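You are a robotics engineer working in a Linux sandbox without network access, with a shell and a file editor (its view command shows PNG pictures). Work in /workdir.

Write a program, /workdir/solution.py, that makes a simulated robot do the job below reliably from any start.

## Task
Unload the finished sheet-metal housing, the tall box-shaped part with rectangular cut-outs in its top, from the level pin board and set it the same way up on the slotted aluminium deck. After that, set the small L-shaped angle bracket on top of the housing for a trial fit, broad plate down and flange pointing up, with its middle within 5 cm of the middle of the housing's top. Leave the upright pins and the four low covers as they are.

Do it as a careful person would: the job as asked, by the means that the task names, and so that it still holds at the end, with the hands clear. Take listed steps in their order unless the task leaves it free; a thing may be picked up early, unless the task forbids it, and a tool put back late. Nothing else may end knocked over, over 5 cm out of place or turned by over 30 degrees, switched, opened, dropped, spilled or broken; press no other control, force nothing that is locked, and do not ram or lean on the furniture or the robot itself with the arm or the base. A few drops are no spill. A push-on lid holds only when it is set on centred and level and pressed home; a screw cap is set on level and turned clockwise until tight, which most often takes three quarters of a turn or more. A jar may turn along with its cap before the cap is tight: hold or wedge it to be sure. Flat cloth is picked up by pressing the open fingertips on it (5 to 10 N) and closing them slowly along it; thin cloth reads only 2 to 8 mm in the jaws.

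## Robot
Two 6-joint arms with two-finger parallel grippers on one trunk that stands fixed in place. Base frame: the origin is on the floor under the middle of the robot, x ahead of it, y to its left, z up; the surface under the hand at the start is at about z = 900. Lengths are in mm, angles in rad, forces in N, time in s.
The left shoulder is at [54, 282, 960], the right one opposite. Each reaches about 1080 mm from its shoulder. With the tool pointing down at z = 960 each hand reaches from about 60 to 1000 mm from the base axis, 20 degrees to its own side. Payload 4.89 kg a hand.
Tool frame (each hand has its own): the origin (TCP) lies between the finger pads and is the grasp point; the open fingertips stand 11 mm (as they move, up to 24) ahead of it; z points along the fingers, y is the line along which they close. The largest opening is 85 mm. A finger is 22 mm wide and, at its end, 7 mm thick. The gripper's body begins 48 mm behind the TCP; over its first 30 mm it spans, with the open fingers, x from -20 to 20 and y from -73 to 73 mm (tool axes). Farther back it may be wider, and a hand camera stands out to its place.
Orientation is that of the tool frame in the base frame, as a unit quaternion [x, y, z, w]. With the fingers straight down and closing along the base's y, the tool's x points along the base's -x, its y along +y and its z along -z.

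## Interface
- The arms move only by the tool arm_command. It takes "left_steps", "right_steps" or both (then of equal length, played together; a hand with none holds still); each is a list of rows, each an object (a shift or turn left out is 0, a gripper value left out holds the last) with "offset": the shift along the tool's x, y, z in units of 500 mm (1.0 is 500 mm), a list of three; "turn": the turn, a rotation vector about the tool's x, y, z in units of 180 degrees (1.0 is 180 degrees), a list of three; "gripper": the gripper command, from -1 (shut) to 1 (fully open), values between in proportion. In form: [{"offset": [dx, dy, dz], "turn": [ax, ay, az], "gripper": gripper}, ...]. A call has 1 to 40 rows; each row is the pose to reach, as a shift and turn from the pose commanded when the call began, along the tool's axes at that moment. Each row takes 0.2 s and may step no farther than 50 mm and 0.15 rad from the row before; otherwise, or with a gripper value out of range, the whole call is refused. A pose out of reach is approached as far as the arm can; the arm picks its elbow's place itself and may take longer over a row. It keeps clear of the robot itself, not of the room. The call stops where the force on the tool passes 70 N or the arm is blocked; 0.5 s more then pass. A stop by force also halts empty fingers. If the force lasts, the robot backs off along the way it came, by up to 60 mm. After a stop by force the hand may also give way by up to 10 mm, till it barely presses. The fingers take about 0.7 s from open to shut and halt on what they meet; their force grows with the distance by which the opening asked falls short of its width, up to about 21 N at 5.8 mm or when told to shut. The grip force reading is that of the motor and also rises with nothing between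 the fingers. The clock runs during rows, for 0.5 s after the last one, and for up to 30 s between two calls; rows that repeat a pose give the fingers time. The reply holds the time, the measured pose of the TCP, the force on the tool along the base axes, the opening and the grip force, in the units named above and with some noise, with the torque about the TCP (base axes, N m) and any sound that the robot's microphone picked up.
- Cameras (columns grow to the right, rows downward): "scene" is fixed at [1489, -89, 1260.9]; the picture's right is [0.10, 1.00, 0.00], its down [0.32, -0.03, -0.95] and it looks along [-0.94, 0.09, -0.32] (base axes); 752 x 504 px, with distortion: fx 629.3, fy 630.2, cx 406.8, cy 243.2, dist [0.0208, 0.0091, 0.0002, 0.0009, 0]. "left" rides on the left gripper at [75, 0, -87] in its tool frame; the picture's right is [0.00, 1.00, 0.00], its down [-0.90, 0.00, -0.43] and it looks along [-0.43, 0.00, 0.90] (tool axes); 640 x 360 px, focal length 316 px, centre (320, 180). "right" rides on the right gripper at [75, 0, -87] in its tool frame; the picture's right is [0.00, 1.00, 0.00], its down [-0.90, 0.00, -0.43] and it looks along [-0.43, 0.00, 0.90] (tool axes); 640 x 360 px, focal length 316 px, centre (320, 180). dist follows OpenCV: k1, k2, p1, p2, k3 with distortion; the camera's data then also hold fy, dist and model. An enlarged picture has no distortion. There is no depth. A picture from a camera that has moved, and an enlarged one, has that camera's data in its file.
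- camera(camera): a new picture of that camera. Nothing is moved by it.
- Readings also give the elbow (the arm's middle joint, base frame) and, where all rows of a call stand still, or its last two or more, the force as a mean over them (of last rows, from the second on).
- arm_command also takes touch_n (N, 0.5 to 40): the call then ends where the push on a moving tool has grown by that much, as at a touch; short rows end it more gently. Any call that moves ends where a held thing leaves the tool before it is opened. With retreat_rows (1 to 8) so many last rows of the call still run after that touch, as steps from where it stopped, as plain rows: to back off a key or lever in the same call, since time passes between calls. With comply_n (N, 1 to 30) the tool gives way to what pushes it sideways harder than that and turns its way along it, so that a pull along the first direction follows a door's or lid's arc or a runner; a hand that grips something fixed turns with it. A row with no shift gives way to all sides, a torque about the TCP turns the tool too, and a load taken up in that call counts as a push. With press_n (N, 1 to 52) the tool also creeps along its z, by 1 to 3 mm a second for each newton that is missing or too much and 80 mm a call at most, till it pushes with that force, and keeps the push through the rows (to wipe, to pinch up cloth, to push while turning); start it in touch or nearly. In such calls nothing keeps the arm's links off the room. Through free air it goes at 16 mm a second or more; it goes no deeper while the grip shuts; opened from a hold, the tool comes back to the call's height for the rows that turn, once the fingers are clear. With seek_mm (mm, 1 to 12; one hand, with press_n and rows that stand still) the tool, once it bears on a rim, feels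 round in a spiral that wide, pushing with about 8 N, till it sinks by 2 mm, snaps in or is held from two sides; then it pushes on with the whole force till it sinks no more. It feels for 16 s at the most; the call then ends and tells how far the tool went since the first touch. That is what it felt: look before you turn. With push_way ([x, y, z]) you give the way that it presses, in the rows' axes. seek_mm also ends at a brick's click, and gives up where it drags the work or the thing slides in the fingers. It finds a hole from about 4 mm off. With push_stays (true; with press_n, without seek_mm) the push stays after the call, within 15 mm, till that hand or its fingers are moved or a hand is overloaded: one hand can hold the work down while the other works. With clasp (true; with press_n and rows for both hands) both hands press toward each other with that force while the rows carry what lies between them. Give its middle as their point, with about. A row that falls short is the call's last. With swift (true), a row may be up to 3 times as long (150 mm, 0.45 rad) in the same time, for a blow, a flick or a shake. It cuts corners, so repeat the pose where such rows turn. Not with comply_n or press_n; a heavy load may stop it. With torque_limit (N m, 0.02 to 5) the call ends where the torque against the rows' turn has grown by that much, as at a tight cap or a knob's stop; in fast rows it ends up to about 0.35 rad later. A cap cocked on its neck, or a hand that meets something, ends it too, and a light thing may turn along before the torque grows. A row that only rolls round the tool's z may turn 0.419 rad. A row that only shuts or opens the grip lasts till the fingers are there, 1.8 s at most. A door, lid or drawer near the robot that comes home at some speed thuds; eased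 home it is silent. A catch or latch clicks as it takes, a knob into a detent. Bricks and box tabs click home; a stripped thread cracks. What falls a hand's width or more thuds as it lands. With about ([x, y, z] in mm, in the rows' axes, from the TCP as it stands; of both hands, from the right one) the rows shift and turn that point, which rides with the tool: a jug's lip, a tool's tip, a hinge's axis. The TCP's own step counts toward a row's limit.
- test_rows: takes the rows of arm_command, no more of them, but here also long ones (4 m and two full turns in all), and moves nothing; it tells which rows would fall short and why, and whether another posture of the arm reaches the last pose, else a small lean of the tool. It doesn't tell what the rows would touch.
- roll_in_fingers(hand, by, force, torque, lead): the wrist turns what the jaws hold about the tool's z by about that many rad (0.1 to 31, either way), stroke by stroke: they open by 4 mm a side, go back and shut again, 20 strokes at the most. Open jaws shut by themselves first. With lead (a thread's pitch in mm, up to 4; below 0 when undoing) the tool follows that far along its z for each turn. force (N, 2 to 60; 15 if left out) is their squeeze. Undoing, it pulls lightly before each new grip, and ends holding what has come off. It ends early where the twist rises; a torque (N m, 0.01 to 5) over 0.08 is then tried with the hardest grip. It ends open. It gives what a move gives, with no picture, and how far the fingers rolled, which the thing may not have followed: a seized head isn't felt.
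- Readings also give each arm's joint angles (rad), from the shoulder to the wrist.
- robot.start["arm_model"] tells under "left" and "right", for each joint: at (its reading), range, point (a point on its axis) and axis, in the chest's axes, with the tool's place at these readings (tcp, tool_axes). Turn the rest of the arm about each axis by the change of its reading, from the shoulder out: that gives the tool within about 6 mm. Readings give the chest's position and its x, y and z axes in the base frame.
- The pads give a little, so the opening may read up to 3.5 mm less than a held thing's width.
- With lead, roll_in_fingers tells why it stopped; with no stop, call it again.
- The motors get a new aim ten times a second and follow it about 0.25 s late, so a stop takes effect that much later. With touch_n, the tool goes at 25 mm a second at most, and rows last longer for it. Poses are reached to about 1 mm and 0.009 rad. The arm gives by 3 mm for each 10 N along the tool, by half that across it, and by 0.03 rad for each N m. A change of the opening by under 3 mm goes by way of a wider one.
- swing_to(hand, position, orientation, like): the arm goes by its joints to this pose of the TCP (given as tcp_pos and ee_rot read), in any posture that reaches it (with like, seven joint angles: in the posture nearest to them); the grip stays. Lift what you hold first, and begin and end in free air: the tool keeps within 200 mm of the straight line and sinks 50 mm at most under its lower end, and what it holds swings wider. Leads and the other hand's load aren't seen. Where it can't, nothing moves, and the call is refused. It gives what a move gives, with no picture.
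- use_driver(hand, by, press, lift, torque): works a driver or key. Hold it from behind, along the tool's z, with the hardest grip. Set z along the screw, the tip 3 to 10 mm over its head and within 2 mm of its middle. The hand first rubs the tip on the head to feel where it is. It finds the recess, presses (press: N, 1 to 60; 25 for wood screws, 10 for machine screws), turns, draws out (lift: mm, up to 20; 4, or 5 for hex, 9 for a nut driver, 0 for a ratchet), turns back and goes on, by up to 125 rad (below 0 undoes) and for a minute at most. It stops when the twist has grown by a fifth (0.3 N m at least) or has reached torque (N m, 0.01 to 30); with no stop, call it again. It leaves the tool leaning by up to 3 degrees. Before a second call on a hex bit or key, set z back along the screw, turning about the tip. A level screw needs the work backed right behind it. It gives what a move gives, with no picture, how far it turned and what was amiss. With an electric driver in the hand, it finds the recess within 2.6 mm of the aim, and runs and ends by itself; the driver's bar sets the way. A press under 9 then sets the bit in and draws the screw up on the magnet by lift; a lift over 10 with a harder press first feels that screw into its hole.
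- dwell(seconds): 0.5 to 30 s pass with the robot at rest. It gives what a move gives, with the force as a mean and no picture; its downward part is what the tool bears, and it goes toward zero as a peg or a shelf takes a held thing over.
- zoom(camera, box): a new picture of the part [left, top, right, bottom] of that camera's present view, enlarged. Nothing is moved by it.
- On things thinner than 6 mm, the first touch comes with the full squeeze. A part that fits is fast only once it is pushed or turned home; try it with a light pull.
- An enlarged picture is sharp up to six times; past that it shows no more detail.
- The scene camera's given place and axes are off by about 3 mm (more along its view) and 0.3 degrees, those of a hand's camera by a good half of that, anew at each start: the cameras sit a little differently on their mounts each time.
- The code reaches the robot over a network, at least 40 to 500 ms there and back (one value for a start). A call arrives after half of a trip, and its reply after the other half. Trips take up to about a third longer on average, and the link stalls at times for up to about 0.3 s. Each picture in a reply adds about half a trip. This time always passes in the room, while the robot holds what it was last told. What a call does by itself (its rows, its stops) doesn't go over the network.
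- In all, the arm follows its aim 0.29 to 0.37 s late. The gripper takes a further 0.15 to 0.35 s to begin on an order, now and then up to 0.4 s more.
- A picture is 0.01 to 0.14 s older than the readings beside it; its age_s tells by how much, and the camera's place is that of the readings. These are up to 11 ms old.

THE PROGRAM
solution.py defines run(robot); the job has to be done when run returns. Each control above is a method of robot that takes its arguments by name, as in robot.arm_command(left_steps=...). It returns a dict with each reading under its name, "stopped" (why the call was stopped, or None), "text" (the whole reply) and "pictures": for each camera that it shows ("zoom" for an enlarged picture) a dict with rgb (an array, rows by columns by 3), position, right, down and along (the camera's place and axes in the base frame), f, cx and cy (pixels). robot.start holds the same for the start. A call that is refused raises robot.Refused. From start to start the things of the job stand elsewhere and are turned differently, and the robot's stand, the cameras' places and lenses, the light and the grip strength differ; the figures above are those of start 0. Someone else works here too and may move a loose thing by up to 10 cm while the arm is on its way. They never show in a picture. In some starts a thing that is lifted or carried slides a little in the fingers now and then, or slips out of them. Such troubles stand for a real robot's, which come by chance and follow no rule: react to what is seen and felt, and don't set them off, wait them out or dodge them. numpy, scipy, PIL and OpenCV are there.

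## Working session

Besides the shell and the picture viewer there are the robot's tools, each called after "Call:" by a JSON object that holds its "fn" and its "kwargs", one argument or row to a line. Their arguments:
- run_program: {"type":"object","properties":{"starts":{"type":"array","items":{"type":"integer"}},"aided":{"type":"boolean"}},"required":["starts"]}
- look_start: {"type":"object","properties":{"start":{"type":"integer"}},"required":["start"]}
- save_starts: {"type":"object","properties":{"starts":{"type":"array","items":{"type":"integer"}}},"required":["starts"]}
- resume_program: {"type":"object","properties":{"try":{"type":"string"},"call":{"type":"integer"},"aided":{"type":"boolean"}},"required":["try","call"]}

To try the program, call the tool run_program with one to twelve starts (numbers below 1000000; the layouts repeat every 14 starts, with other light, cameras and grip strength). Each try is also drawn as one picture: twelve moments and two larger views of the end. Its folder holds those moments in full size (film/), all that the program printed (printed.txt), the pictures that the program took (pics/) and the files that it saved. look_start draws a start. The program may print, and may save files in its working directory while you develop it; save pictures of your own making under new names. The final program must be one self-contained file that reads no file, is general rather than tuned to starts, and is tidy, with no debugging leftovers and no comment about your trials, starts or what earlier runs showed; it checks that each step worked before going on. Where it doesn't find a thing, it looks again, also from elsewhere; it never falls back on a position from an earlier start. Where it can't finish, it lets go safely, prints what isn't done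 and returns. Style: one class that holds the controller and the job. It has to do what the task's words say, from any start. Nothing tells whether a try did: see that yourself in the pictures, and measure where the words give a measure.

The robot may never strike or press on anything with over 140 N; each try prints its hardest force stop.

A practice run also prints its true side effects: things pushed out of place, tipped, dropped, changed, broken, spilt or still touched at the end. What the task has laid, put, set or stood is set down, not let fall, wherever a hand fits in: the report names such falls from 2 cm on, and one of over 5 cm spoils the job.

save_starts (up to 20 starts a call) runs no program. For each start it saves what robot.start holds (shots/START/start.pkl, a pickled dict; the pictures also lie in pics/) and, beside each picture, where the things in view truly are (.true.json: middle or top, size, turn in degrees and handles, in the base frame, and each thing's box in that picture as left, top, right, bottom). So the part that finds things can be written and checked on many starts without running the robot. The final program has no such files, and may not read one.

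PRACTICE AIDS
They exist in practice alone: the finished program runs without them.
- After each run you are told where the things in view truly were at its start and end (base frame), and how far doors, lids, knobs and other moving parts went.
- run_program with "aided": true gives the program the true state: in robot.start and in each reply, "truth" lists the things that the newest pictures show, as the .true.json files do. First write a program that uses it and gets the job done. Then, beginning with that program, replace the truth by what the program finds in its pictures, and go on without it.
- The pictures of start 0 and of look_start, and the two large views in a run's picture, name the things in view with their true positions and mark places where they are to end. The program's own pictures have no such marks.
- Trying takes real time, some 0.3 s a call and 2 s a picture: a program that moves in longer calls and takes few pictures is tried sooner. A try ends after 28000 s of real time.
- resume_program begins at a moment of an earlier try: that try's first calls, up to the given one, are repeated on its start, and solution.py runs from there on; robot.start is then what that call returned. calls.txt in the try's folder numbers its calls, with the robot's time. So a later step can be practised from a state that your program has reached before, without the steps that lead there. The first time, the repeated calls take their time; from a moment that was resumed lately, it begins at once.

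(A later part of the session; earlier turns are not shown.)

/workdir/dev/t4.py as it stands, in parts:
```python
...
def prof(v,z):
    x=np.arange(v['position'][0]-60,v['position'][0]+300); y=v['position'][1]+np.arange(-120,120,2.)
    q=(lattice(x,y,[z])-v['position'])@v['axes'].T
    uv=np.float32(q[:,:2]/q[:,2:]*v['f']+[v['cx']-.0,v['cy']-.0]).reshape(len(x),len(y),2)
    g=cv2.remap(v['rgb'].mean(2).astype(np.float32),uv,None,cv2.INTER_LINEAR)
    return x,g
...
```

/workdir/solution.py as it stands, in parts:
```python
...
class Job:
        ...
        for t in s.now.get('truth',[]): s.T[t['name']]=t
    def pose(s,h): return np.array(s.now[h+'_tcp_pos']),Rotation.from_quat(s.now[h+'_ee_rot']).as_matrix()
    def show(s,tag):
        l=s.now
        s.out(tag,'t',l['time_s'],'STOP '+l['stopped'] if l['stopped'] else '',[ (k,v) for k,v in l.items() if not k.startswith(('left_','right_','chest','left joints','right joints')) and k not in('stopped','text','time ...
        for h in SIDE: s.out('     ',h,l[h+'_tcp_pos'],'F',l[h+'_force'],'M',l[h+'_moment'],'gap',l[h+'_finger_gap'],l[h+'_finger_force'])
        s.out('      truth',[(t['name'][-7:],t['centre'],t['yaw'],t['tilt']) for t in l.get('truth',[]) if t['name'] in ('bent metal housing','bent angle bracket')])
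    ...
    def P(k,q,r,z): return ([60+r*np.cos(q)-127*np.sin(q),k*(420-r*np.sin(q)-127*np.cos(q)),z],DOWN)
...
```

View /workdir/dev/v.png

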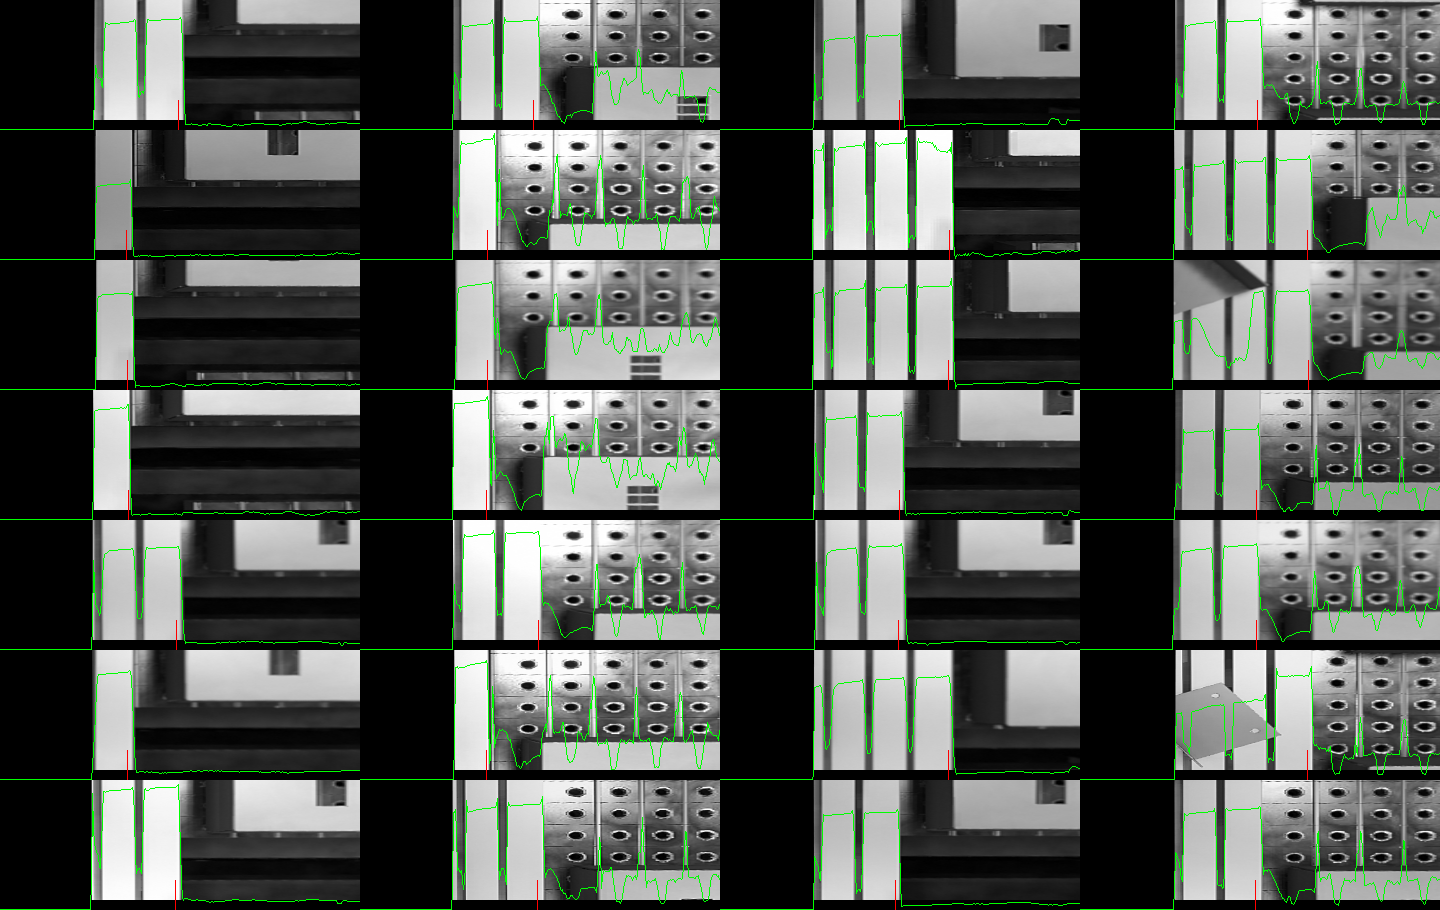

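```bash
cd /workdir/dev; cat > sol.py <<'E'
"""Unload the sheet-metal housing onto the slotted deck and stand the angle bracket on it.

The housing is wider than a gripper opens, so both hands clasp it by its side walls. The bracket is
pinched by its flange. Both are found by matching their edges in the pictures of the hand cameras.
Lengths are in mm and angles in rad; a pose is a 4 x 4 matrix in the base frame.
"""
import itertools

import cv2
import numpy as np
from scipy.ndimage import grey_closing
from scipy.spatial.transform import Rotation


def at(x=0.0, y=0.0, z=0.0):
    pose = np.eye(4)
    pose[:3, 3] = x, y, z
    return pose


def turn(x=0.0, y=0.0, z=0.0):
    pose = np.eye(4)
    pose[:3, :3] = Rotation.from_rotvec([x, y, z]).as_matrix()
    return pose


def motion(start, goal):
    """The shift and the rotation vector that lead from one pose to another, in the first one's axes."""
    step = np.linalg.inv(start) @ goal
    return step[:3, 3], Rotation.from_matrix(step[:3, :3]).as_rotvec()


def between(start, goal, share):
    shift, spin = motion(start, goal)
    return start @ at(*shift * share) @ turn(*spin * share)


def alike(one, other, distance, angle):
    shift, spin = motion(one, other)
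    return np.linalg.norm(shift) < distance and np.linalg.norm(spin) < angle


def yaw(pose):
    return np.arctan2(pose[1, 0], pose[0, 0])


def placed(pose, points):
    return points @ pose[:3, :3].T + pose[:3, 3]


def clearance(pose, half, points):
    """The least level distance of the points from a rectangle with these half sides."""
    beyond = np.abs(placed(np.linalg.inv(pose), points)[..., :2]) - half
    return np.linalg.norm(np.maximum(beyond, 0), axis=-1).min(initial=np.inf)


def lattice(*axes):
    return np.stack(np.meshgrid(*axes, indexing='ij'), -1).reshape(-1, len(axes)).astype(float)


def rectangle(x0, x1, y0, y1, z):
    return [(x0, y0, z), (x1, y0, z), (x1, y1, z), (x0, y1, z), (x0, y0, z)]


def shape(lines, plain, pitch):
    """A part as a camera sees it: points along its edges with their directions, then points on bare faces."""
    points, ways = [], []
    for line in map(np.array, lines):
        for a, b in zip(line, line[1:]):
            count = int(np.ceil(np.linalg.norm(b - a) / pitch))
            points += [a + (b - a) * (i + 0.5) / count for i in range(count)]
            ways += [b - a] * count
    return np.float32(np.vstack([points, plain])), np.float32(ways)


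# The parts. Each has its origin under its middle, on the surface that it stands on.
HOUSING_HALF = np.array([124.0, 150.0])
HOUSING_HEIGHT = 85.0
HOUSING_WEIGHT = 8.7
HOUSING_FEET = lattice([-124, 124], [-150, 150], [0])
HOUSING = shape(
    [rectangle(-124, 124, -150, 150, HOUSING_HEIGHT)]
    + [rectangle(-42, -12, *ends, HOUSING_HEIGHT) for ends in ((48, 101), (-55, -40), (-74, -59), (-93, -78))],
    lattice([-108, -83, -58, 4, 30, 56, 82, 108], np.linspace(-134, 134, 9), [HOUSING_HEIGHT]), 12)
FLANGE_X = -49.0
FLANGE = lattice([FLANGE_X], np.linspace(-60, 60, 13), [60])
BRACKET = shape(
    [rectangle(FLANGE_X, 50, -60, 60, 1.5), [(FLANGE_X, y, z) for y, z in ((-60, 1), (-60, 60), (60, 60), (60, 1))]]
    + [[(31 + 4.2 * np.cos(a), y + 4.2 * np.sin(a), 2) for a in np.linspace(0, 2 * np.pi, 7)] for y in (-40, 40)],
    lattice(np.linspace(-34, 40, 7), [-51, -29, -15, 0, 15, 29, 51], [2]), 10)

# The furniture. The heights are where the search begins.
DECK_DEPTH = 505.0
DECK_ABOUT = 900.0
BOARD_ABOUT = 825.0

# The robot. GRIPPER holds corners of the half-open fingers, the body and the camera, in the tool frame.
HANDS = {'left': 1, 'right': -1}
DOWN = turn(y=np.pi)
GRIPPER = np.vstack([lattice([-11, 11], [-33, 33], [20]), lattice([-20, 20], [-60, 60], [-35]),
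                     lattice([-57, 100], [-30, 30], [-75])])
PINCH_GAP = 48.0
SQUEEZE = 40.0

EDGE_BINS = 12
CARRY_HEIGHT = 18.0


class Job:
    """The controller and the job."""

    def __init__(self, robot):
        self.robot = robot
        self.reading = robot.start
        self.aim = {hand: self.tool(hand) for hand in HANDS}
        self.deck_edge = None
        self.deck_top = DECK_ABOUT
        self.lane = None
        self.housing = None
        self.bracket = None
        self.pinching = None

    # ---- Moving ----

    def tool(self, hand):
        return at(*self.reading[hand + '_tcp_pos']) @ turn(*Rotation.from_quat(self.reading[hand + '_ee_rot']).as_rotvec())

    def shoulder_free(self, hand, pose):
        """Whether the upper arm, which swings forward as the hand goes outward, stays off the deck's near edge."""
        wrist = placed(pose, np.array([0, 0, -242.0]))
        ahead, inward = wrist[0] - 60, 420 - HANDS[hand] * wrist[1]
        swing = np.arcsin(min(134 / np.hypot(ahead, inward), 1)) - np.arctan2(inward, ahead)
        if self.deck_edge is None:
            return swing < 0.2
        return swing < 1 and 60 + 163 * np.sin(swing) + 52 * np.cos(swing) < self.deck_edge - DECK_DEPTH - 8

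    def row(self, hand, pose):
        shift, spin = motion(self.aim[hand], pose)
        return {'offset': (shift / 500).tolist(), 'turn': (spin / np.pi).tolist()}

    def in_reach(self, hand, poses):
        reply = self.robot.test_rows(**{hand + '_steps': [self.row(hand, pose) for pose in poses]})
        return 'fall short' not in reply['text']

    def move(self, goals, step=40.0, gap=None, hold=0, **options):
        """Move hands in a straight line, by `step` a row, and rest for `hold` rows. Tells if they got there."""
        legs = [motion(self.aim[hand], goal) for hand, goal in goals.items()]
        count = 1 + int(max(max(np.linalg.norm(shift) / step, np.linalg.norm(spin) / 0.12) for shift, spin in legs))
        if count + hold > 40:
            halfway = {hand: between(self.aim[hand], goal, 0.5) for hand, goal in goals.items()}
            return self.move(halfway, step, gap, **options) and self.move(goals, step, gap, hold, **options)
        grip = {} if gap is None else {'gripper': gap / 42.5 - 1}
        rows = {}
        for hand, goal in goals.items():
            path = [between(self.aim[hand], goal, (i + 1) / count) for i in range(count)] + [goal] * hold
            if self.shoulder_free(hand, self.aim[hand]) and not all(self.shoulder_free(hand, pose) for pose in path):
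                return False
            rows[hand + '_steps'] = [dict(self.row(hand, pose), **grip) for pose in path]
        self.reading = self.robot.arm_command(**rows, **options)
        for hand, goal in goals.items():
            # Rows count along the commanded axes, from which the measured ones differ a little.
            self.aim[hand] = self.tool(hand)
            if alike(self.aim[hand], goal, np.inf, 0.06 if options.get('clasp') else 0.03):
                self.aim[hand][:3, :3] = goal[:3, :3]
        return not self.reading['stopped'] and all(alike(self.aim[hand], goal, 15, 0.1) for hand, goal in goals.items())

    def travel(self, goals, **options):
        if not self.move(goals, **options):
            raise RuntimeError('a move through free air fell short')

    def rise(self, above_deck):
        """Take the hands that are lower than this straight up."""
        lacking = {hand: self.deck_top + above_deck - pose[2, 3] for hand, pose in self.aim.items()}
        goals = {hand: at(z=way) @ self.aim[hand] for hand, way in lacking.items() if way > 10}
        if goals:
            self.move(goals, step=25)

    def stand_by(self, working=None):
        """Point the open hands down from well above the deck; all but the working one go out to their sides."""
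        self.rise(170)
        goals = {}
        for hand, side in HANDS.items():
            places = [at(self.deck_edge - 170, side * y, self.deck_top + 330) @ DOWN
                      for y in ([200] if hand == working else [470, 420, 370, 280])]
            goals[hand] = next((pose for pose in places if self.shoulder_free(hand, at(y=side * 10) @ pose)), places[-1])
        self.travel(goals, gap=85)

    # ---- Seeing ----

    def look(self, hand):
        """A picture, with how much each pixel looks like an edge of each direction and where the fingers hide it."""
        view = dict(self.robot.camera(camera=hand)['pictures'][hand])
        view['axes'] = np.array([view['right'], view['down'], view['along']])
        view['grey'] = np.float32(view['rgb']).mean(2)
        shade = cv2.GaussianBlur(np.log(view['grey'] + 25), (0, 0), 0.9)
        slope, angle = cv2.cartToPolar(cv2.Sobel(shade, -1, 1, 0) / 8, cv2.Sobel(shade, -1, 0, 1) / 8)
        around = np.ones((3, 3))
        ridge = slope ** 2 / (slope ** 2 + 0.012 ** 2) * (slope / (cv2.dilate(slope, around) + 1e-6)) ** 2
        view['edges'] = [ridge * np.clip(-3 * np.cos(2 * (angle - k * np.pi / EDGE_BINS)) - 1.8, 0, 1)
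                         for k in range(EDGE_BINS)]
        view['bare'] = 0.15 - cv2.dilate(slope ** 2 / (slope ** 2 + 0.03 ** 2), around)
        view['open'] = np.pad(np.ones(np.subtract(shade.shape, 4), np.uint8), 2)
        gap = self.reading[hand + '_finger_gap']
        tip = 15 + 30 * (gap / 85) ** 3
        finger = np.array([(-10, tip), (40, tip), (72, 92), (145, 102), (260, 195), (-25, 195)]) + [1.35 * gap, 0]
        for side in (-1, 1):
            cv2.fillPoly(view['open'], [np.int32(finger * [side, 1] + [view['cx'], view['cy']])], 0)
        view['maps'] = {}
        return view

    @staticmethod
    def evidence(view, slack):
        """What a model point earns at each pixel, if it may be `slack` pixels off. Edges count less in clutter."""
        if slack not in view['maps']:
            disc = cv2.getStructuringElement(cv2.MORPH_ELLIPSE, (2 * slack + 1, 2 * slack + 1))
            edges = [cv2.GaussianBlur(cv2.dilate(edge, disc), (0, 0), 0.5 + slack / 3) for edge in view['edges']]
            layers = [edge - 0.2 - 0.7 * cv2.blur(edge, (81, 81)) for edge in edges] + [view['bare']]
            view['maps'][slack] = np.float32(np.where(view['open'], layers, -0.05))
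        return view['maps'][slack]

    def earnings(self, part, view, places, axes, slack):
        """For many poses of a part: what each of its points earns, and whether it is in sight."""
        points, ways = part
        axes = np.float32(view['axes'] @ axes)
        spots = axes @ points.T + np.float32((places - view['position']) @ view['axes'].T)[..., None]
        ways = axes @ ways.T
        x, y = (spots[:, k] / np.maximum(spots[:, 2], 1) for k in (0, 1))
        height, width = view['open'].shape
        pixel = (np.int32(np.clip(y * view['f'] + view['cy'] + 0.5, 0, height - 1)) * width
                 + np.int32(np.clip(x * view['f'] + view['cx'] + 0.5, 0, width - 1)))
        count = ways.shape[2]
        angle = cv2.phase(ways[:, 0] - x[:, :count] * ways[:, 2], ways[:, 1] - y[:, :count] * ways[:, 2])
        layer = np.full(pixel.shape, EDGE_BINS, np.int32)
        layer[:, :count] = np.int32(angle * EDGE_BINS / np.pi + 0.5) % EDGE_BINS
        return self.evidence(view, slack).ravel()[layer * height * width + pixel], view['open'].ravel()[pixel] > 0

    def match(self, part, views, guess, spans, in_sight=0.6):
        """The part's pose within `spans` (three shifts, three turns) of the guess, or None if it isn't there.

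        The best poses of a coarse lattice are refined on ever finer ones.
        """
        unit = np.array([1, 1, 1] + [1 / np.hypot(*part[0][:, :2].T).mean()] * 3)
        cell, keep = 8.0, 240
        trials = lattice(*[np.arange(-(span // cell), span // cell + 1) * cell for span in spans / unit])
        neighbours = lattice(*[(-1, 0, 1) if span else (0,) for span in spans])

        def poses(rows):
            rows = rows * unit
            return placed(guess, rows[:, :3]), guess[:3, :3] @ Rotation.from_rotvec(rows[:, 3:]).as_matrix()

        def score(rows):
            places, axes = poses(rows)
            ranges = [max(view['position'][2] - guess[2, 3] - part[0][:, 2].mean(), 80) for view in views]
            return sum(self.earnings(part, view, places, axes, int(0.6 * cell * view['f'] / far))[0].sum(1)
                       for view, far in zip(views, ranges))

        while True:
            scores = np.concatenate([score(rows) for rows in np.array_split(trials, len(trials) // 2000 + 1)])
            trials = trials[np.argsort(-scores)[:keep]]
            if cell < 1:
                break
            cell, keep = cell / 2, keep // 2
            trials = np.unique((trials[:, None] + neighbours * cell).reshape(-1, 6), axis=0)
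        earned, seen = map(np.vstack, zip(*[self.earnings(part, view, *poses(trials[:1]), 1) for view in views]))
        if seen.any(0).mean() < in_sight or earned[seen].mean() < 0.14:
            return None
        best = trials[0] * unit
        return guess @ at(*best[:3]) @ turn(*best[3:])

    def search(self, part, views, middle, half_x, half_y):
        """Find a part that stands level anywhere in an area, at about the height of the area's middle."""
        pose = self.match(part, views, middle, [half_x, half_y, 0, 0, 0, np.pi])
        return None if pose is None else self.match(part, views, pose, [17, 17, 25, 0, 0, 0.1])

    def follow(self, part, views, last):
        """Find a part again near where it last stood."""
        return self.match(part, views, last, [125, 125, 7, 0, 0, 0.6])

    def far_edge(self, views):
        """The x at which the deck's bright bars end."""
        x = max(view['position'][0] for view in views) + np.arange(20.0, 380.0)
        strips = []
        for view in views:
            spots = lattice(x, view['position'][1] + np.arange(-150, 150, 3), [self.deck_top]) - view['position']
            spots = spots @ view['axes'].T
            pixels = np.float32(spots[:, :2] / spots[:, 2:] * view['f'] + [view['cx'], view['cy']])
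            strips.append(cv2.remap(view['grey'], pixels.reshape(len(x), -1, 2), None, cv2.INTER_LINEAR))
        profile = grey_closing(np.percentile(np.hstack(strips), 30, axis=1), 17)
        brightest = np.maximum.accumulate(profile)
        dark = (profile < 0.55 * brightest) & (brightest > 50)
        return x[dark.argmax()] if dark.any() else None

    def find_housing(self):
        """Look over the pin board and the deck's far edge; if need be, from other places."""
        self.rise(200)
        for x, y, tilt in ((620, 30, -0.15), (680, -70, -0.2), (560, 100, -0.1), (480, 0, 0.1)):
            self.move({hand: at(x, y + side * 190, self.deck_top + 370) @ turn(y=tilt) @ DOWN
                       for hand, side in HANDS.items()}, gap=85)
            views = [self.look(hand) for hand in HANDS]
            self.deck_edge = self.deck_edge or self.far_edge(views)
            if self.deck_edge is None:
                continue
            for middle in (at(self.deck_edge + 220, y, BOARD_ABOUT), at(self.deck_edge - 220, y, self.deck_top)):
                self.housing = self.search(HOUSING, views, middle, 130, 250)
                if self.housing is not None:
                    return
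        raise RuntimeError('the housing was not found')

    def find_bracket(self):
        """Look over the deck, and over the housing if it stands there; if need be, from other places."""
        self.rise(200)
        for y, height in ((260, 400), (170, 300), (330, 330)):
            for back, tilt in ((200, 0.1), (320, 0.25)):
                self.move({hand: at(self.deck_edge - back, side * y, self.deck_top + height) @ turn(y=tilt) @ DOWN
                           for hand, side in HANDS.items()}, gap=85)
                for hand in ('right', 'left'):
                    view = self.look(hand)
                    areas = [(at(self.deck_edge - DECK_DEPTH / 2, view['position'][1], self.deck_top), 250, 330)]
                    if self.unloaded():
                        areas.append((self.housing @ at(z=HOUSING_HEIGHT), *HOUSING_HALF))
                    for area in areas:
                        self.bracket = self.search(BRACKET, [view], *area)
                        if self.bracket is not None and self.confirm_bracket(hand, view):
                            return
        raise RuntimeError('the bracket was not found')

    def confirm_bracket(self, hand, first_view):
        """A second view from close by, which also tells the height of what the bracket stands on."""
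        x, y, z = self.bracket[:3, 3]
        y = np.clip(y, -330, 330)
        other, = set(HANDS) - {hand}
        self.move({hand: at(x + 20, y, max(z + 200, self.deck_top + 250)) @ turn(y=0.15) @ DOWN,
                   other: at(y=HANDS[other] * max(0, 380 - abs(self.aim[other][1, 3] - y))) @ self.aim[other]})
        self.bracket = self.match(BRACKET, [first_view, self.look(hand)], self.bracket, [25, 25, 25, 0, 0, 0.15])
        return self.bracket is not None

    # ---- The housing ----

    def unloaded(self):
        feet = placed(self.housing, HOUSING_FEET)
        inside = np.abs(feet[:, 0] - self.deck_edge + DECK_DEPTH / 2).max() < DECK_DEPTH / 2
        return inside and abs(feet[0, 2] - self.deck_top) < 15

    def squared(self):
        """The housing's pose with its y across the robot, and its half sides along these axes."""
        quarters = round(yaw(self.housing) / (np.pi / 2))
        return self.housing @ turn(z=-quarters * np.pi / 2), HOUSING_HALF[::-1 if quarters % 2 else 1]

    def clasp_poses(self, height, standoff, back=0.0):
        """Both open hands lean toward the side walls, with the fingertips `standoff` from them."""
        body, half = self.squared()
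        return {hand: body @ at(-back, side * (half[1] + 15 + standoff), height)
                @ turn(y=-0.2) @ turn(x=-side * 0.5) @ turn(z=side * np.pi / 2) @ DOWN for hand, side in HANDS.items()}

    def plan_route(self):
        """The shifts that take the housing onto the deck, past the bracket; None if there is no room.

        It goes nearly straight up between the pins and the deck's edge, and keeps near the lane that it stood in.
        """
        body, half = self.squared()
        feet = placed(self.housing, HOUSING_FEET)[:, 0]
        back = np.clip((feet.min() - self.deck_edge - 20) / 5, -3, 6)
        up = self.deck_top + CARRY_HEIGHT - body[2, 3]
        outline, flange = placed(self.bracket, BRACKET[0]), placed(self.bracket, FLANGE)
        hands = self.clasp_poses(0, 15)
        routes = []
        for inset, y in lattice([50, 65, 80, 110], self.lane + np.arange(-80, 81, 10)):
            landing = np.array([self.deck_edge - inset - feet.max(), y - body[1, 3], up])
            route = [np.array(shift) for shift in ((-back / 2, 0, 12), (-back, 0, up), (-back - 30, landing[1], up), landing)]
            sweep = np.vstack([np.linspace(a, b, 30) for a, b in zip(route[1:], route[2:])])[:, None]
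            room = min(clearance(body, half, outline - sweep), clearance(body, [55, half[1] + 50], flange - sweep))
            if room > 20 and all(self.shoulder_free(hand, at(*landing) @ pose) for hand, pose in hands.items()):
                routes.append((min(room, 90) - 0.3 * abs(landing[1]) - 0.2 * abs(inset - 80), route))
        return max(routes, key=lambda entry: entry[0])[1] if routes else None

    def straddle_housing(self):
        """Bring the hands down beside the housing, looking on the way. False if it wasn't where it had been."""
        if self.aim['left'][2, 2] < -0.95:
            self.travel(self.clasp_poses(275, 20, back=200), gap=85)
        for height, standoff, back in ((195, 20, 20), (128, 14, 0)):
            self.travel(self.clasp_poses(height, standoff, back), step=25)
            last, self.housing = self.housing, self.follow(HOUSING, [self.look(hand) for hand in HANDS], self.housing)
            if self.housing is None:
                self.housing = last
                self.travel(self.clasp_poses(195, standoff, 20), step=25)
                self.find_housing()
                return False
            if not alike(last, self.housing, 9, 0.03):
                self.rise(115)
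                return False
        if self.move(self.clasp_poses(48, 14), step=10, touch_n=8):
            return True
        self.rise(115)
        return False

    def middle(self):
        return (self.aim['left'] + self.aim['right'])[:3, 3] / 2

    def load(self):
        return -sum(self.reading[hand + '_force'][2] for hand in HANDS)

    def carry(self, shift, step=6.0, hold=3):
        """Shift what lies between the hands while they press toward each other."""
        about = placed(np.linalg.inv(self.aim['right']), self.middle())
        return self.move({hand: at(*shift) @ pose for hand, pose in self.aim.items()}, step, hold=hold,
                         clasp=True, press_n=SQUEEZE, about=about.tolist())

    def shift_housing(self, route):
        """Clasp the housing and carry it along the route. Where that fails, it goes back to the board."""
        self.move(self.clasp_poses(48, 2), step=4)
        self.carry(np.zeros(3), hold=7)
        start = self.middle()
        span = np.linalg.norm(self.aim['left'][:3, 3] - start)
        try:
            if abs(span - self.squared()[1][1] - 14) > 7:
                return
            for done, shift in enumerate(route):
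                if not self.carry(start + shift - self.middle()) or abs(self.load() / HOUSING_WEIGHT - 1) > 0.5:
                    for shift in reversed(route[:done]):
                        if self.load() > HOUSING_WEIGHT / 2:
                            self.carry(start + shift - self.middle())
                    break
        finally:
            self.put_housing_down()
            self.housing = at(*self.middle() - start) @ self.housing

    def put_housing_down(self):
        """Lower until the hands bear no weight, then part them."""
        for _ in range(45):
            if self.load() < HOUSING_WEIGHT / 4:
                break
            self.carry([0, 0, -2.5], step=1.5)
        body, half = self.squared()
        reach = half[1] + 27 - np.linalg.norm(self.aim['left'][:3, 3] - self.middle())
        apart = {hand: at(*body[:3, 1] * side * reach) @ self.aim[hand] for hand, side in HANDS.items()}
        for _ in range(4):
            if self.move(apart, step=3) and all(alike(self.aim[hand], apart[hand], 3, 0.1) for hand in HANDS):
                break

    def unload_housing(self):
        for _ in range(8):
            if self.plan_route() is None:
                self.make_room()
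                continue
            if not self.straddle_housing():
                continue
            route = self.plan_route()
            if route is not None:
                self.shift_housing(route)
            self.rise(self.housing[2, 3] + 205 - self.deck_top)
            self.housing = self.follow(HOUSING, [self.look(hand) for hand in HANDS], self.housing)
            if self.housing is None:
                self.find_housing()
            if self.unloaded():
                return
        raise RuntimeError('the housing could not be carried over')

    def make_room(self):
        """Move the bracket along the deck, out of the housing's way."""
        side = np.sign(self.bracket[1, 3] - self.lane)
        self.move_bracket([self.deck_edge - 140, side * 320, self.deck_top])

    # ---- The bracket ----

    def room_by_housing(self, points):
        """How far the points that are not above the housing keep from its walls."""
        return clearance(self.housing, HOUSING_HALF, points[points[:, 2] < self.housing[2, 3] + HOUSING_HEIGHT + 8])

    def bracket_stops(self, goal, grip):
        """The bracket's poses on its way to the goal: it keeps low, and climbs only beside the housing."""
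        way = np.subtract(goal, self.bracket[:3, 3])
        low = at(z=CARRY_HEIGHT) @ self.bracket
        if way[2] < HOUSING_HEIGHT / 2:
            return [at(*way) @ low]
        carried = np.vstack([BRACKET[0], placed(grip, GRIPPER)])
        foot = low
        for share in np.linspace(0, 1, 80):
            pose = at(*way[:2] * share) @ low
            if self.room_by_housing(placed(pose, carried)) < 25:
                break
            foot = pose
        return [foot, at(z=way[2] + 7) @ foot, at(*way) @ at(z=7) @ low]

    def plan_pinch(self, hand, goal):
        """The tool's pose for pinching the flange, and its pose on the bracket once that hangs in the fingers.

        The hand leans only where it has to. A lean across the flange tips the bracket as the fingers close.
        """
        leans = lattice([0, 0.15, -0.15, 0.3, -0.3, 0.45, -0.45, 0.6, -0.6], [0, 0.1, -0.1, 0.2, -0.2, 0.3, -0.3])
        facings = [turn(z=angle) for angle in (np.pi / 2, -np.pi / 2)]
        facings.sort(key=lambda facing: abs(yaw(self.bracket @ facing)))
        leans = sorted(leans, key=lambda lean: abs(lean[0]) + 2.2 * abs(lean[1]))
        for facing, (along, across) in itertools.product(facings, leans):
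            root = at(FLANGE_X, 0, 36 + 30 * abs(across))
            grip = root @ turn(x=along) @ facing @ DOWN
            pinch = self.bracket @ root @ turn(y=across) @ turn(x=along) @ facing @ DOWN
            poses = [pinch @ at(z=-125), pinch] + [stop @ grip for stop in self.bracket_stops(goal, grip)]
            approach = np.vstack([placed(pinch @ at(z=-back), GRIPPER) for back in range(0, 120, 15)])
            if (all(self.shoulder_free(hand, at(y=HANDS[hand] * 8) @ pose) for pose in poses)
                    and self.room_by_housing(approach) > 6 and self.in_reach(hand, poses)):
                return pinch, grip, abs(across)
        raise RuntimeError('the bracket cannot be reached')

    def pinch_bracket(self, hand, goal):
        """Come down on the flange, looking on the way, and lift it. Gives the grip, or None if that failed."""
        pinch, grip, tipped = self.plan_pinch(hand, goal)
        for back in (125, 56):
            self.travel({hand: pinch @ at(z=-back)}, step=30, gap=PINCH_GAP)
            last, self.bracket = self.bracket, self.follow(BRACKET, [self.look(hand)], self.bracket)
            if self.bracket is None or not alike(last, self.bracket, 9, 0.06):
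                return None
            self.bracket[2, 3] = last[2, 3]
            pinch = self.bracket @ np.linalg.inv(last) @ pinch
        if not self.move({hand: pinch}, step=10, touch_n=6):
            return None
        self.pinching = hand
        self.move({hand: pinch}, gap=0, hold=2)
        if self.holds(hand) and self.move({hand: at(z=CARRY_HEIGHT + 100 * tipped) @ pinch}, step=6):
            return grip
        return None

    def holds(self, hand):
        return 0.9 < self.reading[hand + '_finger_gap'] < 4

    def grip_seen(self, hand, grip):
        """The grip as the hand's camera shows it; the flange can slide and swivel between the pads."""
        if not self.holds(hand):
            return None
        tool = self.tool(hand)
        pose = self.match(BRACKET, [self.look(hand)], tool @ np.linalg.inv(grip), [0, 40, 30, 0.6, 0, 0], in_sight=0.4)
        return None if pose is None else np.linalg.inv(pose) @ tool

    def carry_bracket(self, hand, grip, goal):
        """Take the bracket over the goal. It climbs only if it still sits well in the fingers."""
        stops = self.bracket_stops(goal, grip)
        for stop in stops:
            if not self.move({hand: stop @ grip}, step=22) or not self.holds(hand):
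                break
            if stop is stops[0]:
                seen = self.grip_seen(hand, grip)
                if seen is None or not alike(seen, grip, 11, 0.1):
                    break
        else:
            seen = self.grip_seen(hand, grip)
            if seen is not None and not alike(seen, grip, 8, 0.05):
                self.move({hand: stops[-1] @ seen}, step=10)
                grip = seen
        x, y, z = (self.aim[hand] @ np.linalg.inv(grip))[:3, 3]
        on_top = clearance(self.housing, HOUSING_HALF, np.array([x, y, z])) == 0
        self.bracket[:3, 3] = x, y, self.housing[2, 3] + HOUSING_HEIGHT if on_top else self.deck_top

    def let_go(self):
        """Set a pinched bracket down by touch, and open the fingers."""
        hand, self.pinching = self.pinching, None
        if hand is None:
            return
        if self.holds(hand):
            drop = self.aim[hand][2, 3] - self.deck_top - 22
            self.move({hand: at(z=-drop) @ self.aim[hand]}, step=3, touch_n=6)
        self.move({hand: self.aim[hand]}, gap=PINCH_GAP, hold=2)

    def move_bracket(self, goal):
        """Stand the bracket with its middle at the goal; pick it up anew where it has moved or slipped."""
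        hand = None
        for _ in range(10):
            if np.linalg.norm(self.bracket[:3, 3] - goal) < 22:
                return
            if hand is None:
                hand = 'left' if self.bracket[1, 3] + goal[1] > 250 else 'right'
                self.stand_by(hand)
            grip = self.pinch_bracket(hand, goal)
            if grip is not None:
                self.carry_bracket(hand, grip, goal)
            self.let_go()
            self.move({hand: self.aim[hand] @ at(z=-40)}, step=15)
            self.rise(170 if self.bracket is None else self.bracket[2, 3] + 170 - self.deck_top)
            if self.bracket is not None:
                self.bracket = self.follow(BRACKET, [self.look(hand)], self.bracket)
            if self.bracket is None:
                hand = None
                self.find_bracket()
        raise RuntimeError('the bracket could not be moved')

    def fit_bracket(self):
        """Stand the bracket on the middle of the housing, and measure the two in the same pictures."""
        for _ in range(3):
            top = self.housing @ at(z=HOUSING_HEIGHT)
            self.move_bracket(top[:3, 3])
            self.rise(250)
            self.travel({hand: at(*top[:3, 3] + [10, side * 190, 240]) @ turn(x=-side * 0.25) @ turn(y=0.1) @ DOWN
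                         for hand, side in HANDS.items()}, gap=85)
            views = [self.look(hand) for hand in HANDS]
            self.housing = self.follow(HOUSING, views, self.housing)
            self.bracket = self.follow(BRACKET, views, self.bracket)
            if self.housing is None:
                self.find_housing()
            if self.bracket is None:
                self.find_bracket()
            if not self.unloaded():
                raise RuntimeError('the housing no longer stands on the deck')
            offset = np.linalg.norm(motion(self.housing, self.bracket)[0] - [0, 0, HOUSING_HEIGHT])
            if offset < 35:
                return offset
        raise RuntimeError('the bracket does not stay on the middle of the housing')

    # ---- The job ----

    def run(self):
        undone = ['the housing is not on the deck', 'the bracket is not on the housing']
        try:
            self.find_housing()
            self.lane = self.housing[1, 3]
            self.find_bracket()
            self.deck_top = self.bracket[2, 3]
            self.unload_housing()
            undone.pop(0)
            offset = self.fit_bracket()
            print(f'Done: the housing stands on the deck, with the bracket {offset:.0f} mm from the middle of its top.')
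        except (RuntimeError, self.robot.Refused) as trouble:
            self.let_go()
            self.rise(200)
            print(f'Not done: {" and ".join(undone)} ({trouble}).')


def run(robot):
    Job(robot).run()
E
cat > trace.py <<'E'


# ==== development trace ====
import pickle, time
_out = open('trace.txt', 'w')
def _p(*a): print(*a, file=_out, flush=True)
def _f(P): return None if P is None else (np.round(P[:3, 3], 1).tolist(), np.round(np.degrees(Rotation.from_matrix(P[:3, :3]).as_rotvec()), 1).tolist())
_log = []
def _wrap(name, show):
    f = getattr(Job, name)
    def g(self, *a, **k):
        t0 = time.process_time(); r = f(self, *a, **k); show(self, r, time.process_time() - t0, *a, **k); return r
    setattr(Job, name, g)
def _mv(s, r, dt, goals, *a, **k):
    import sys
    l = s.reading
    _p('move', sys._getframe(2).f_code.co_name if sys._getframe(2).f_code.co_name != 'travel' else sys._getframe(3).f_code.co_name, 't', l['time_s'], 'ok' if r else 'FAIL', l['stopped'] or '',
       [(k, v) for k, v in l.items() if not k.startswith(('left_', 'right_', 'chest')) and k not in ('stopped', 'text', 'time_s', 'truth', 'pictures', 'arm_model')] or '',
       *[f"| {h[0]} {l[h + '_tcp_pos']} F{l[h + '_force']} g{l[h + '_finger_gap']} q{l[h + '_joint angles'][0]}" + ('' if r else f' goal {_f(goals[h])[0]}') for h in goals])
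_wrap('move', _mv)
_e = Job.earnings; _last = []
def _ee(self, part, view, places, axes, slack):
    r = _e(self, part, view, places, axes, slack)
    if len(places) == 1: _last.append((r, places[0]))
    return r
Job.earnings = _ee
def _mt(s, r, dt, part, views, *a, **k):
    e, n = map(np.vstack, zip(*[x[0] for x in _last[-len(views):]]))
    _p('   match', 'H' if part is HOUSING else 'B', len(views), _f(r) or ('NONE', np.round(_last[-1][1]).tolist()), 'q %.2f vis %.2f' % (e[n].mean() if n.any() else 0, n.any(0).mean()), '%.1fs' % dt, 'pic', len(_log) - 1)
_wrap('match', _mt)
_wrap('look', lambda s, r, dt, hand: _log.append(dict(hand=hand, gap=s.reading[hand + '_finger_gap'], pic={k: r[k] for k in ('rgb', 'position', 'right', 'down', 'along', 'f', 'cx', 'cy')})))
_wrap('far_edge', lambda s, r, dt, v: _p('   far_edge', r))
_wrap('plan_route', lambda s, r, dt: _p('   route', None if r is None else np.round(r).tolist(), '%.1fs' % dt))
_wrap('plan_pinch', lambda s, r, dt, *a: _p('   pinch', _f(r[0]), 'lean', np.round(r[0][:3, 2], 2).tolist(), r[2]))
_wrap('in_reach', lambda s, r, dt, *a: r or _p('   not in reach'))
def run(robot):
    try: Job(robot).run()
    finally: pickle.dump(_log, open('log.pkl', 'wb'))
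E
cat sol.py trace.py > ../solution.py; python3 -c "import sol"; df -h /workdir | tail -1
```

```text
/dev/vda        252G  1.9G   80G   3% /
```

Call:
{"fn": "run_program", "kwargs": {
  "starts": [0,2]
}}

```text
start 0: the program ran to its end; ended at 109 s after 61 calls; force stops 0; side effects: none; picture: runs/008_start0/film.png
truly, at the start (base frame, mm): bent metal housing middle [889.0, 13.0, 867.0], turned 90.0 degrees; slotted aluminium deck top [460.0, 130.0, 900.0], turned 90.0 degrees; bent angle bracket middle [351.0, -201.0, 930.0], turned -128.0 degrees
truly, at the end (base frame, mm): bent metal housing middle [543.0, 71.0, 942.0], turned 90.0 degrees; bent angle bracket middle [543.0, 70.0, 1015.0], turned -128.0 degrees
truly, parts that move: clipped blank flange turns from -100 (shut) to 100 (open) degrees: -0 at the start, -0 to -0 on the way, -0 at the end
Done: the housing stands on the deck, with the bracket 5 mm from the middle of its top.

start 2: the program ran to its end; ended at 154 s after 73 calls; force stops 0; side effects: none; picture: runs/008_start2/film.png
truly, at the start (base frame, mm): bent metal housing middle [839.0, 63.0, 867.0], turned 90.0 degrees; slotted aluminium deck top [410.0, 180.0, 900.0], turned 90.0 degrees; bent angle bracket middle [426.0, -169.0, 930.0], turned -31.0 degrees
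truly, at the end (base frame, mm): bent metal housing middle [458.0, 64.0, 942.0], turned 90.0 degrees; bent angle bracket middle [459.0, 60.0, 1015.0], turned -32.0 degrees
truly, parts that move: clipped blank flange turns from -100 (shut) to 100 (open) degrees: -0 at the start, -0 to -0 on the way, -0 at the end
Done: the housing stands on the deck, with the bracket 5 mm from the middle of its top.
```

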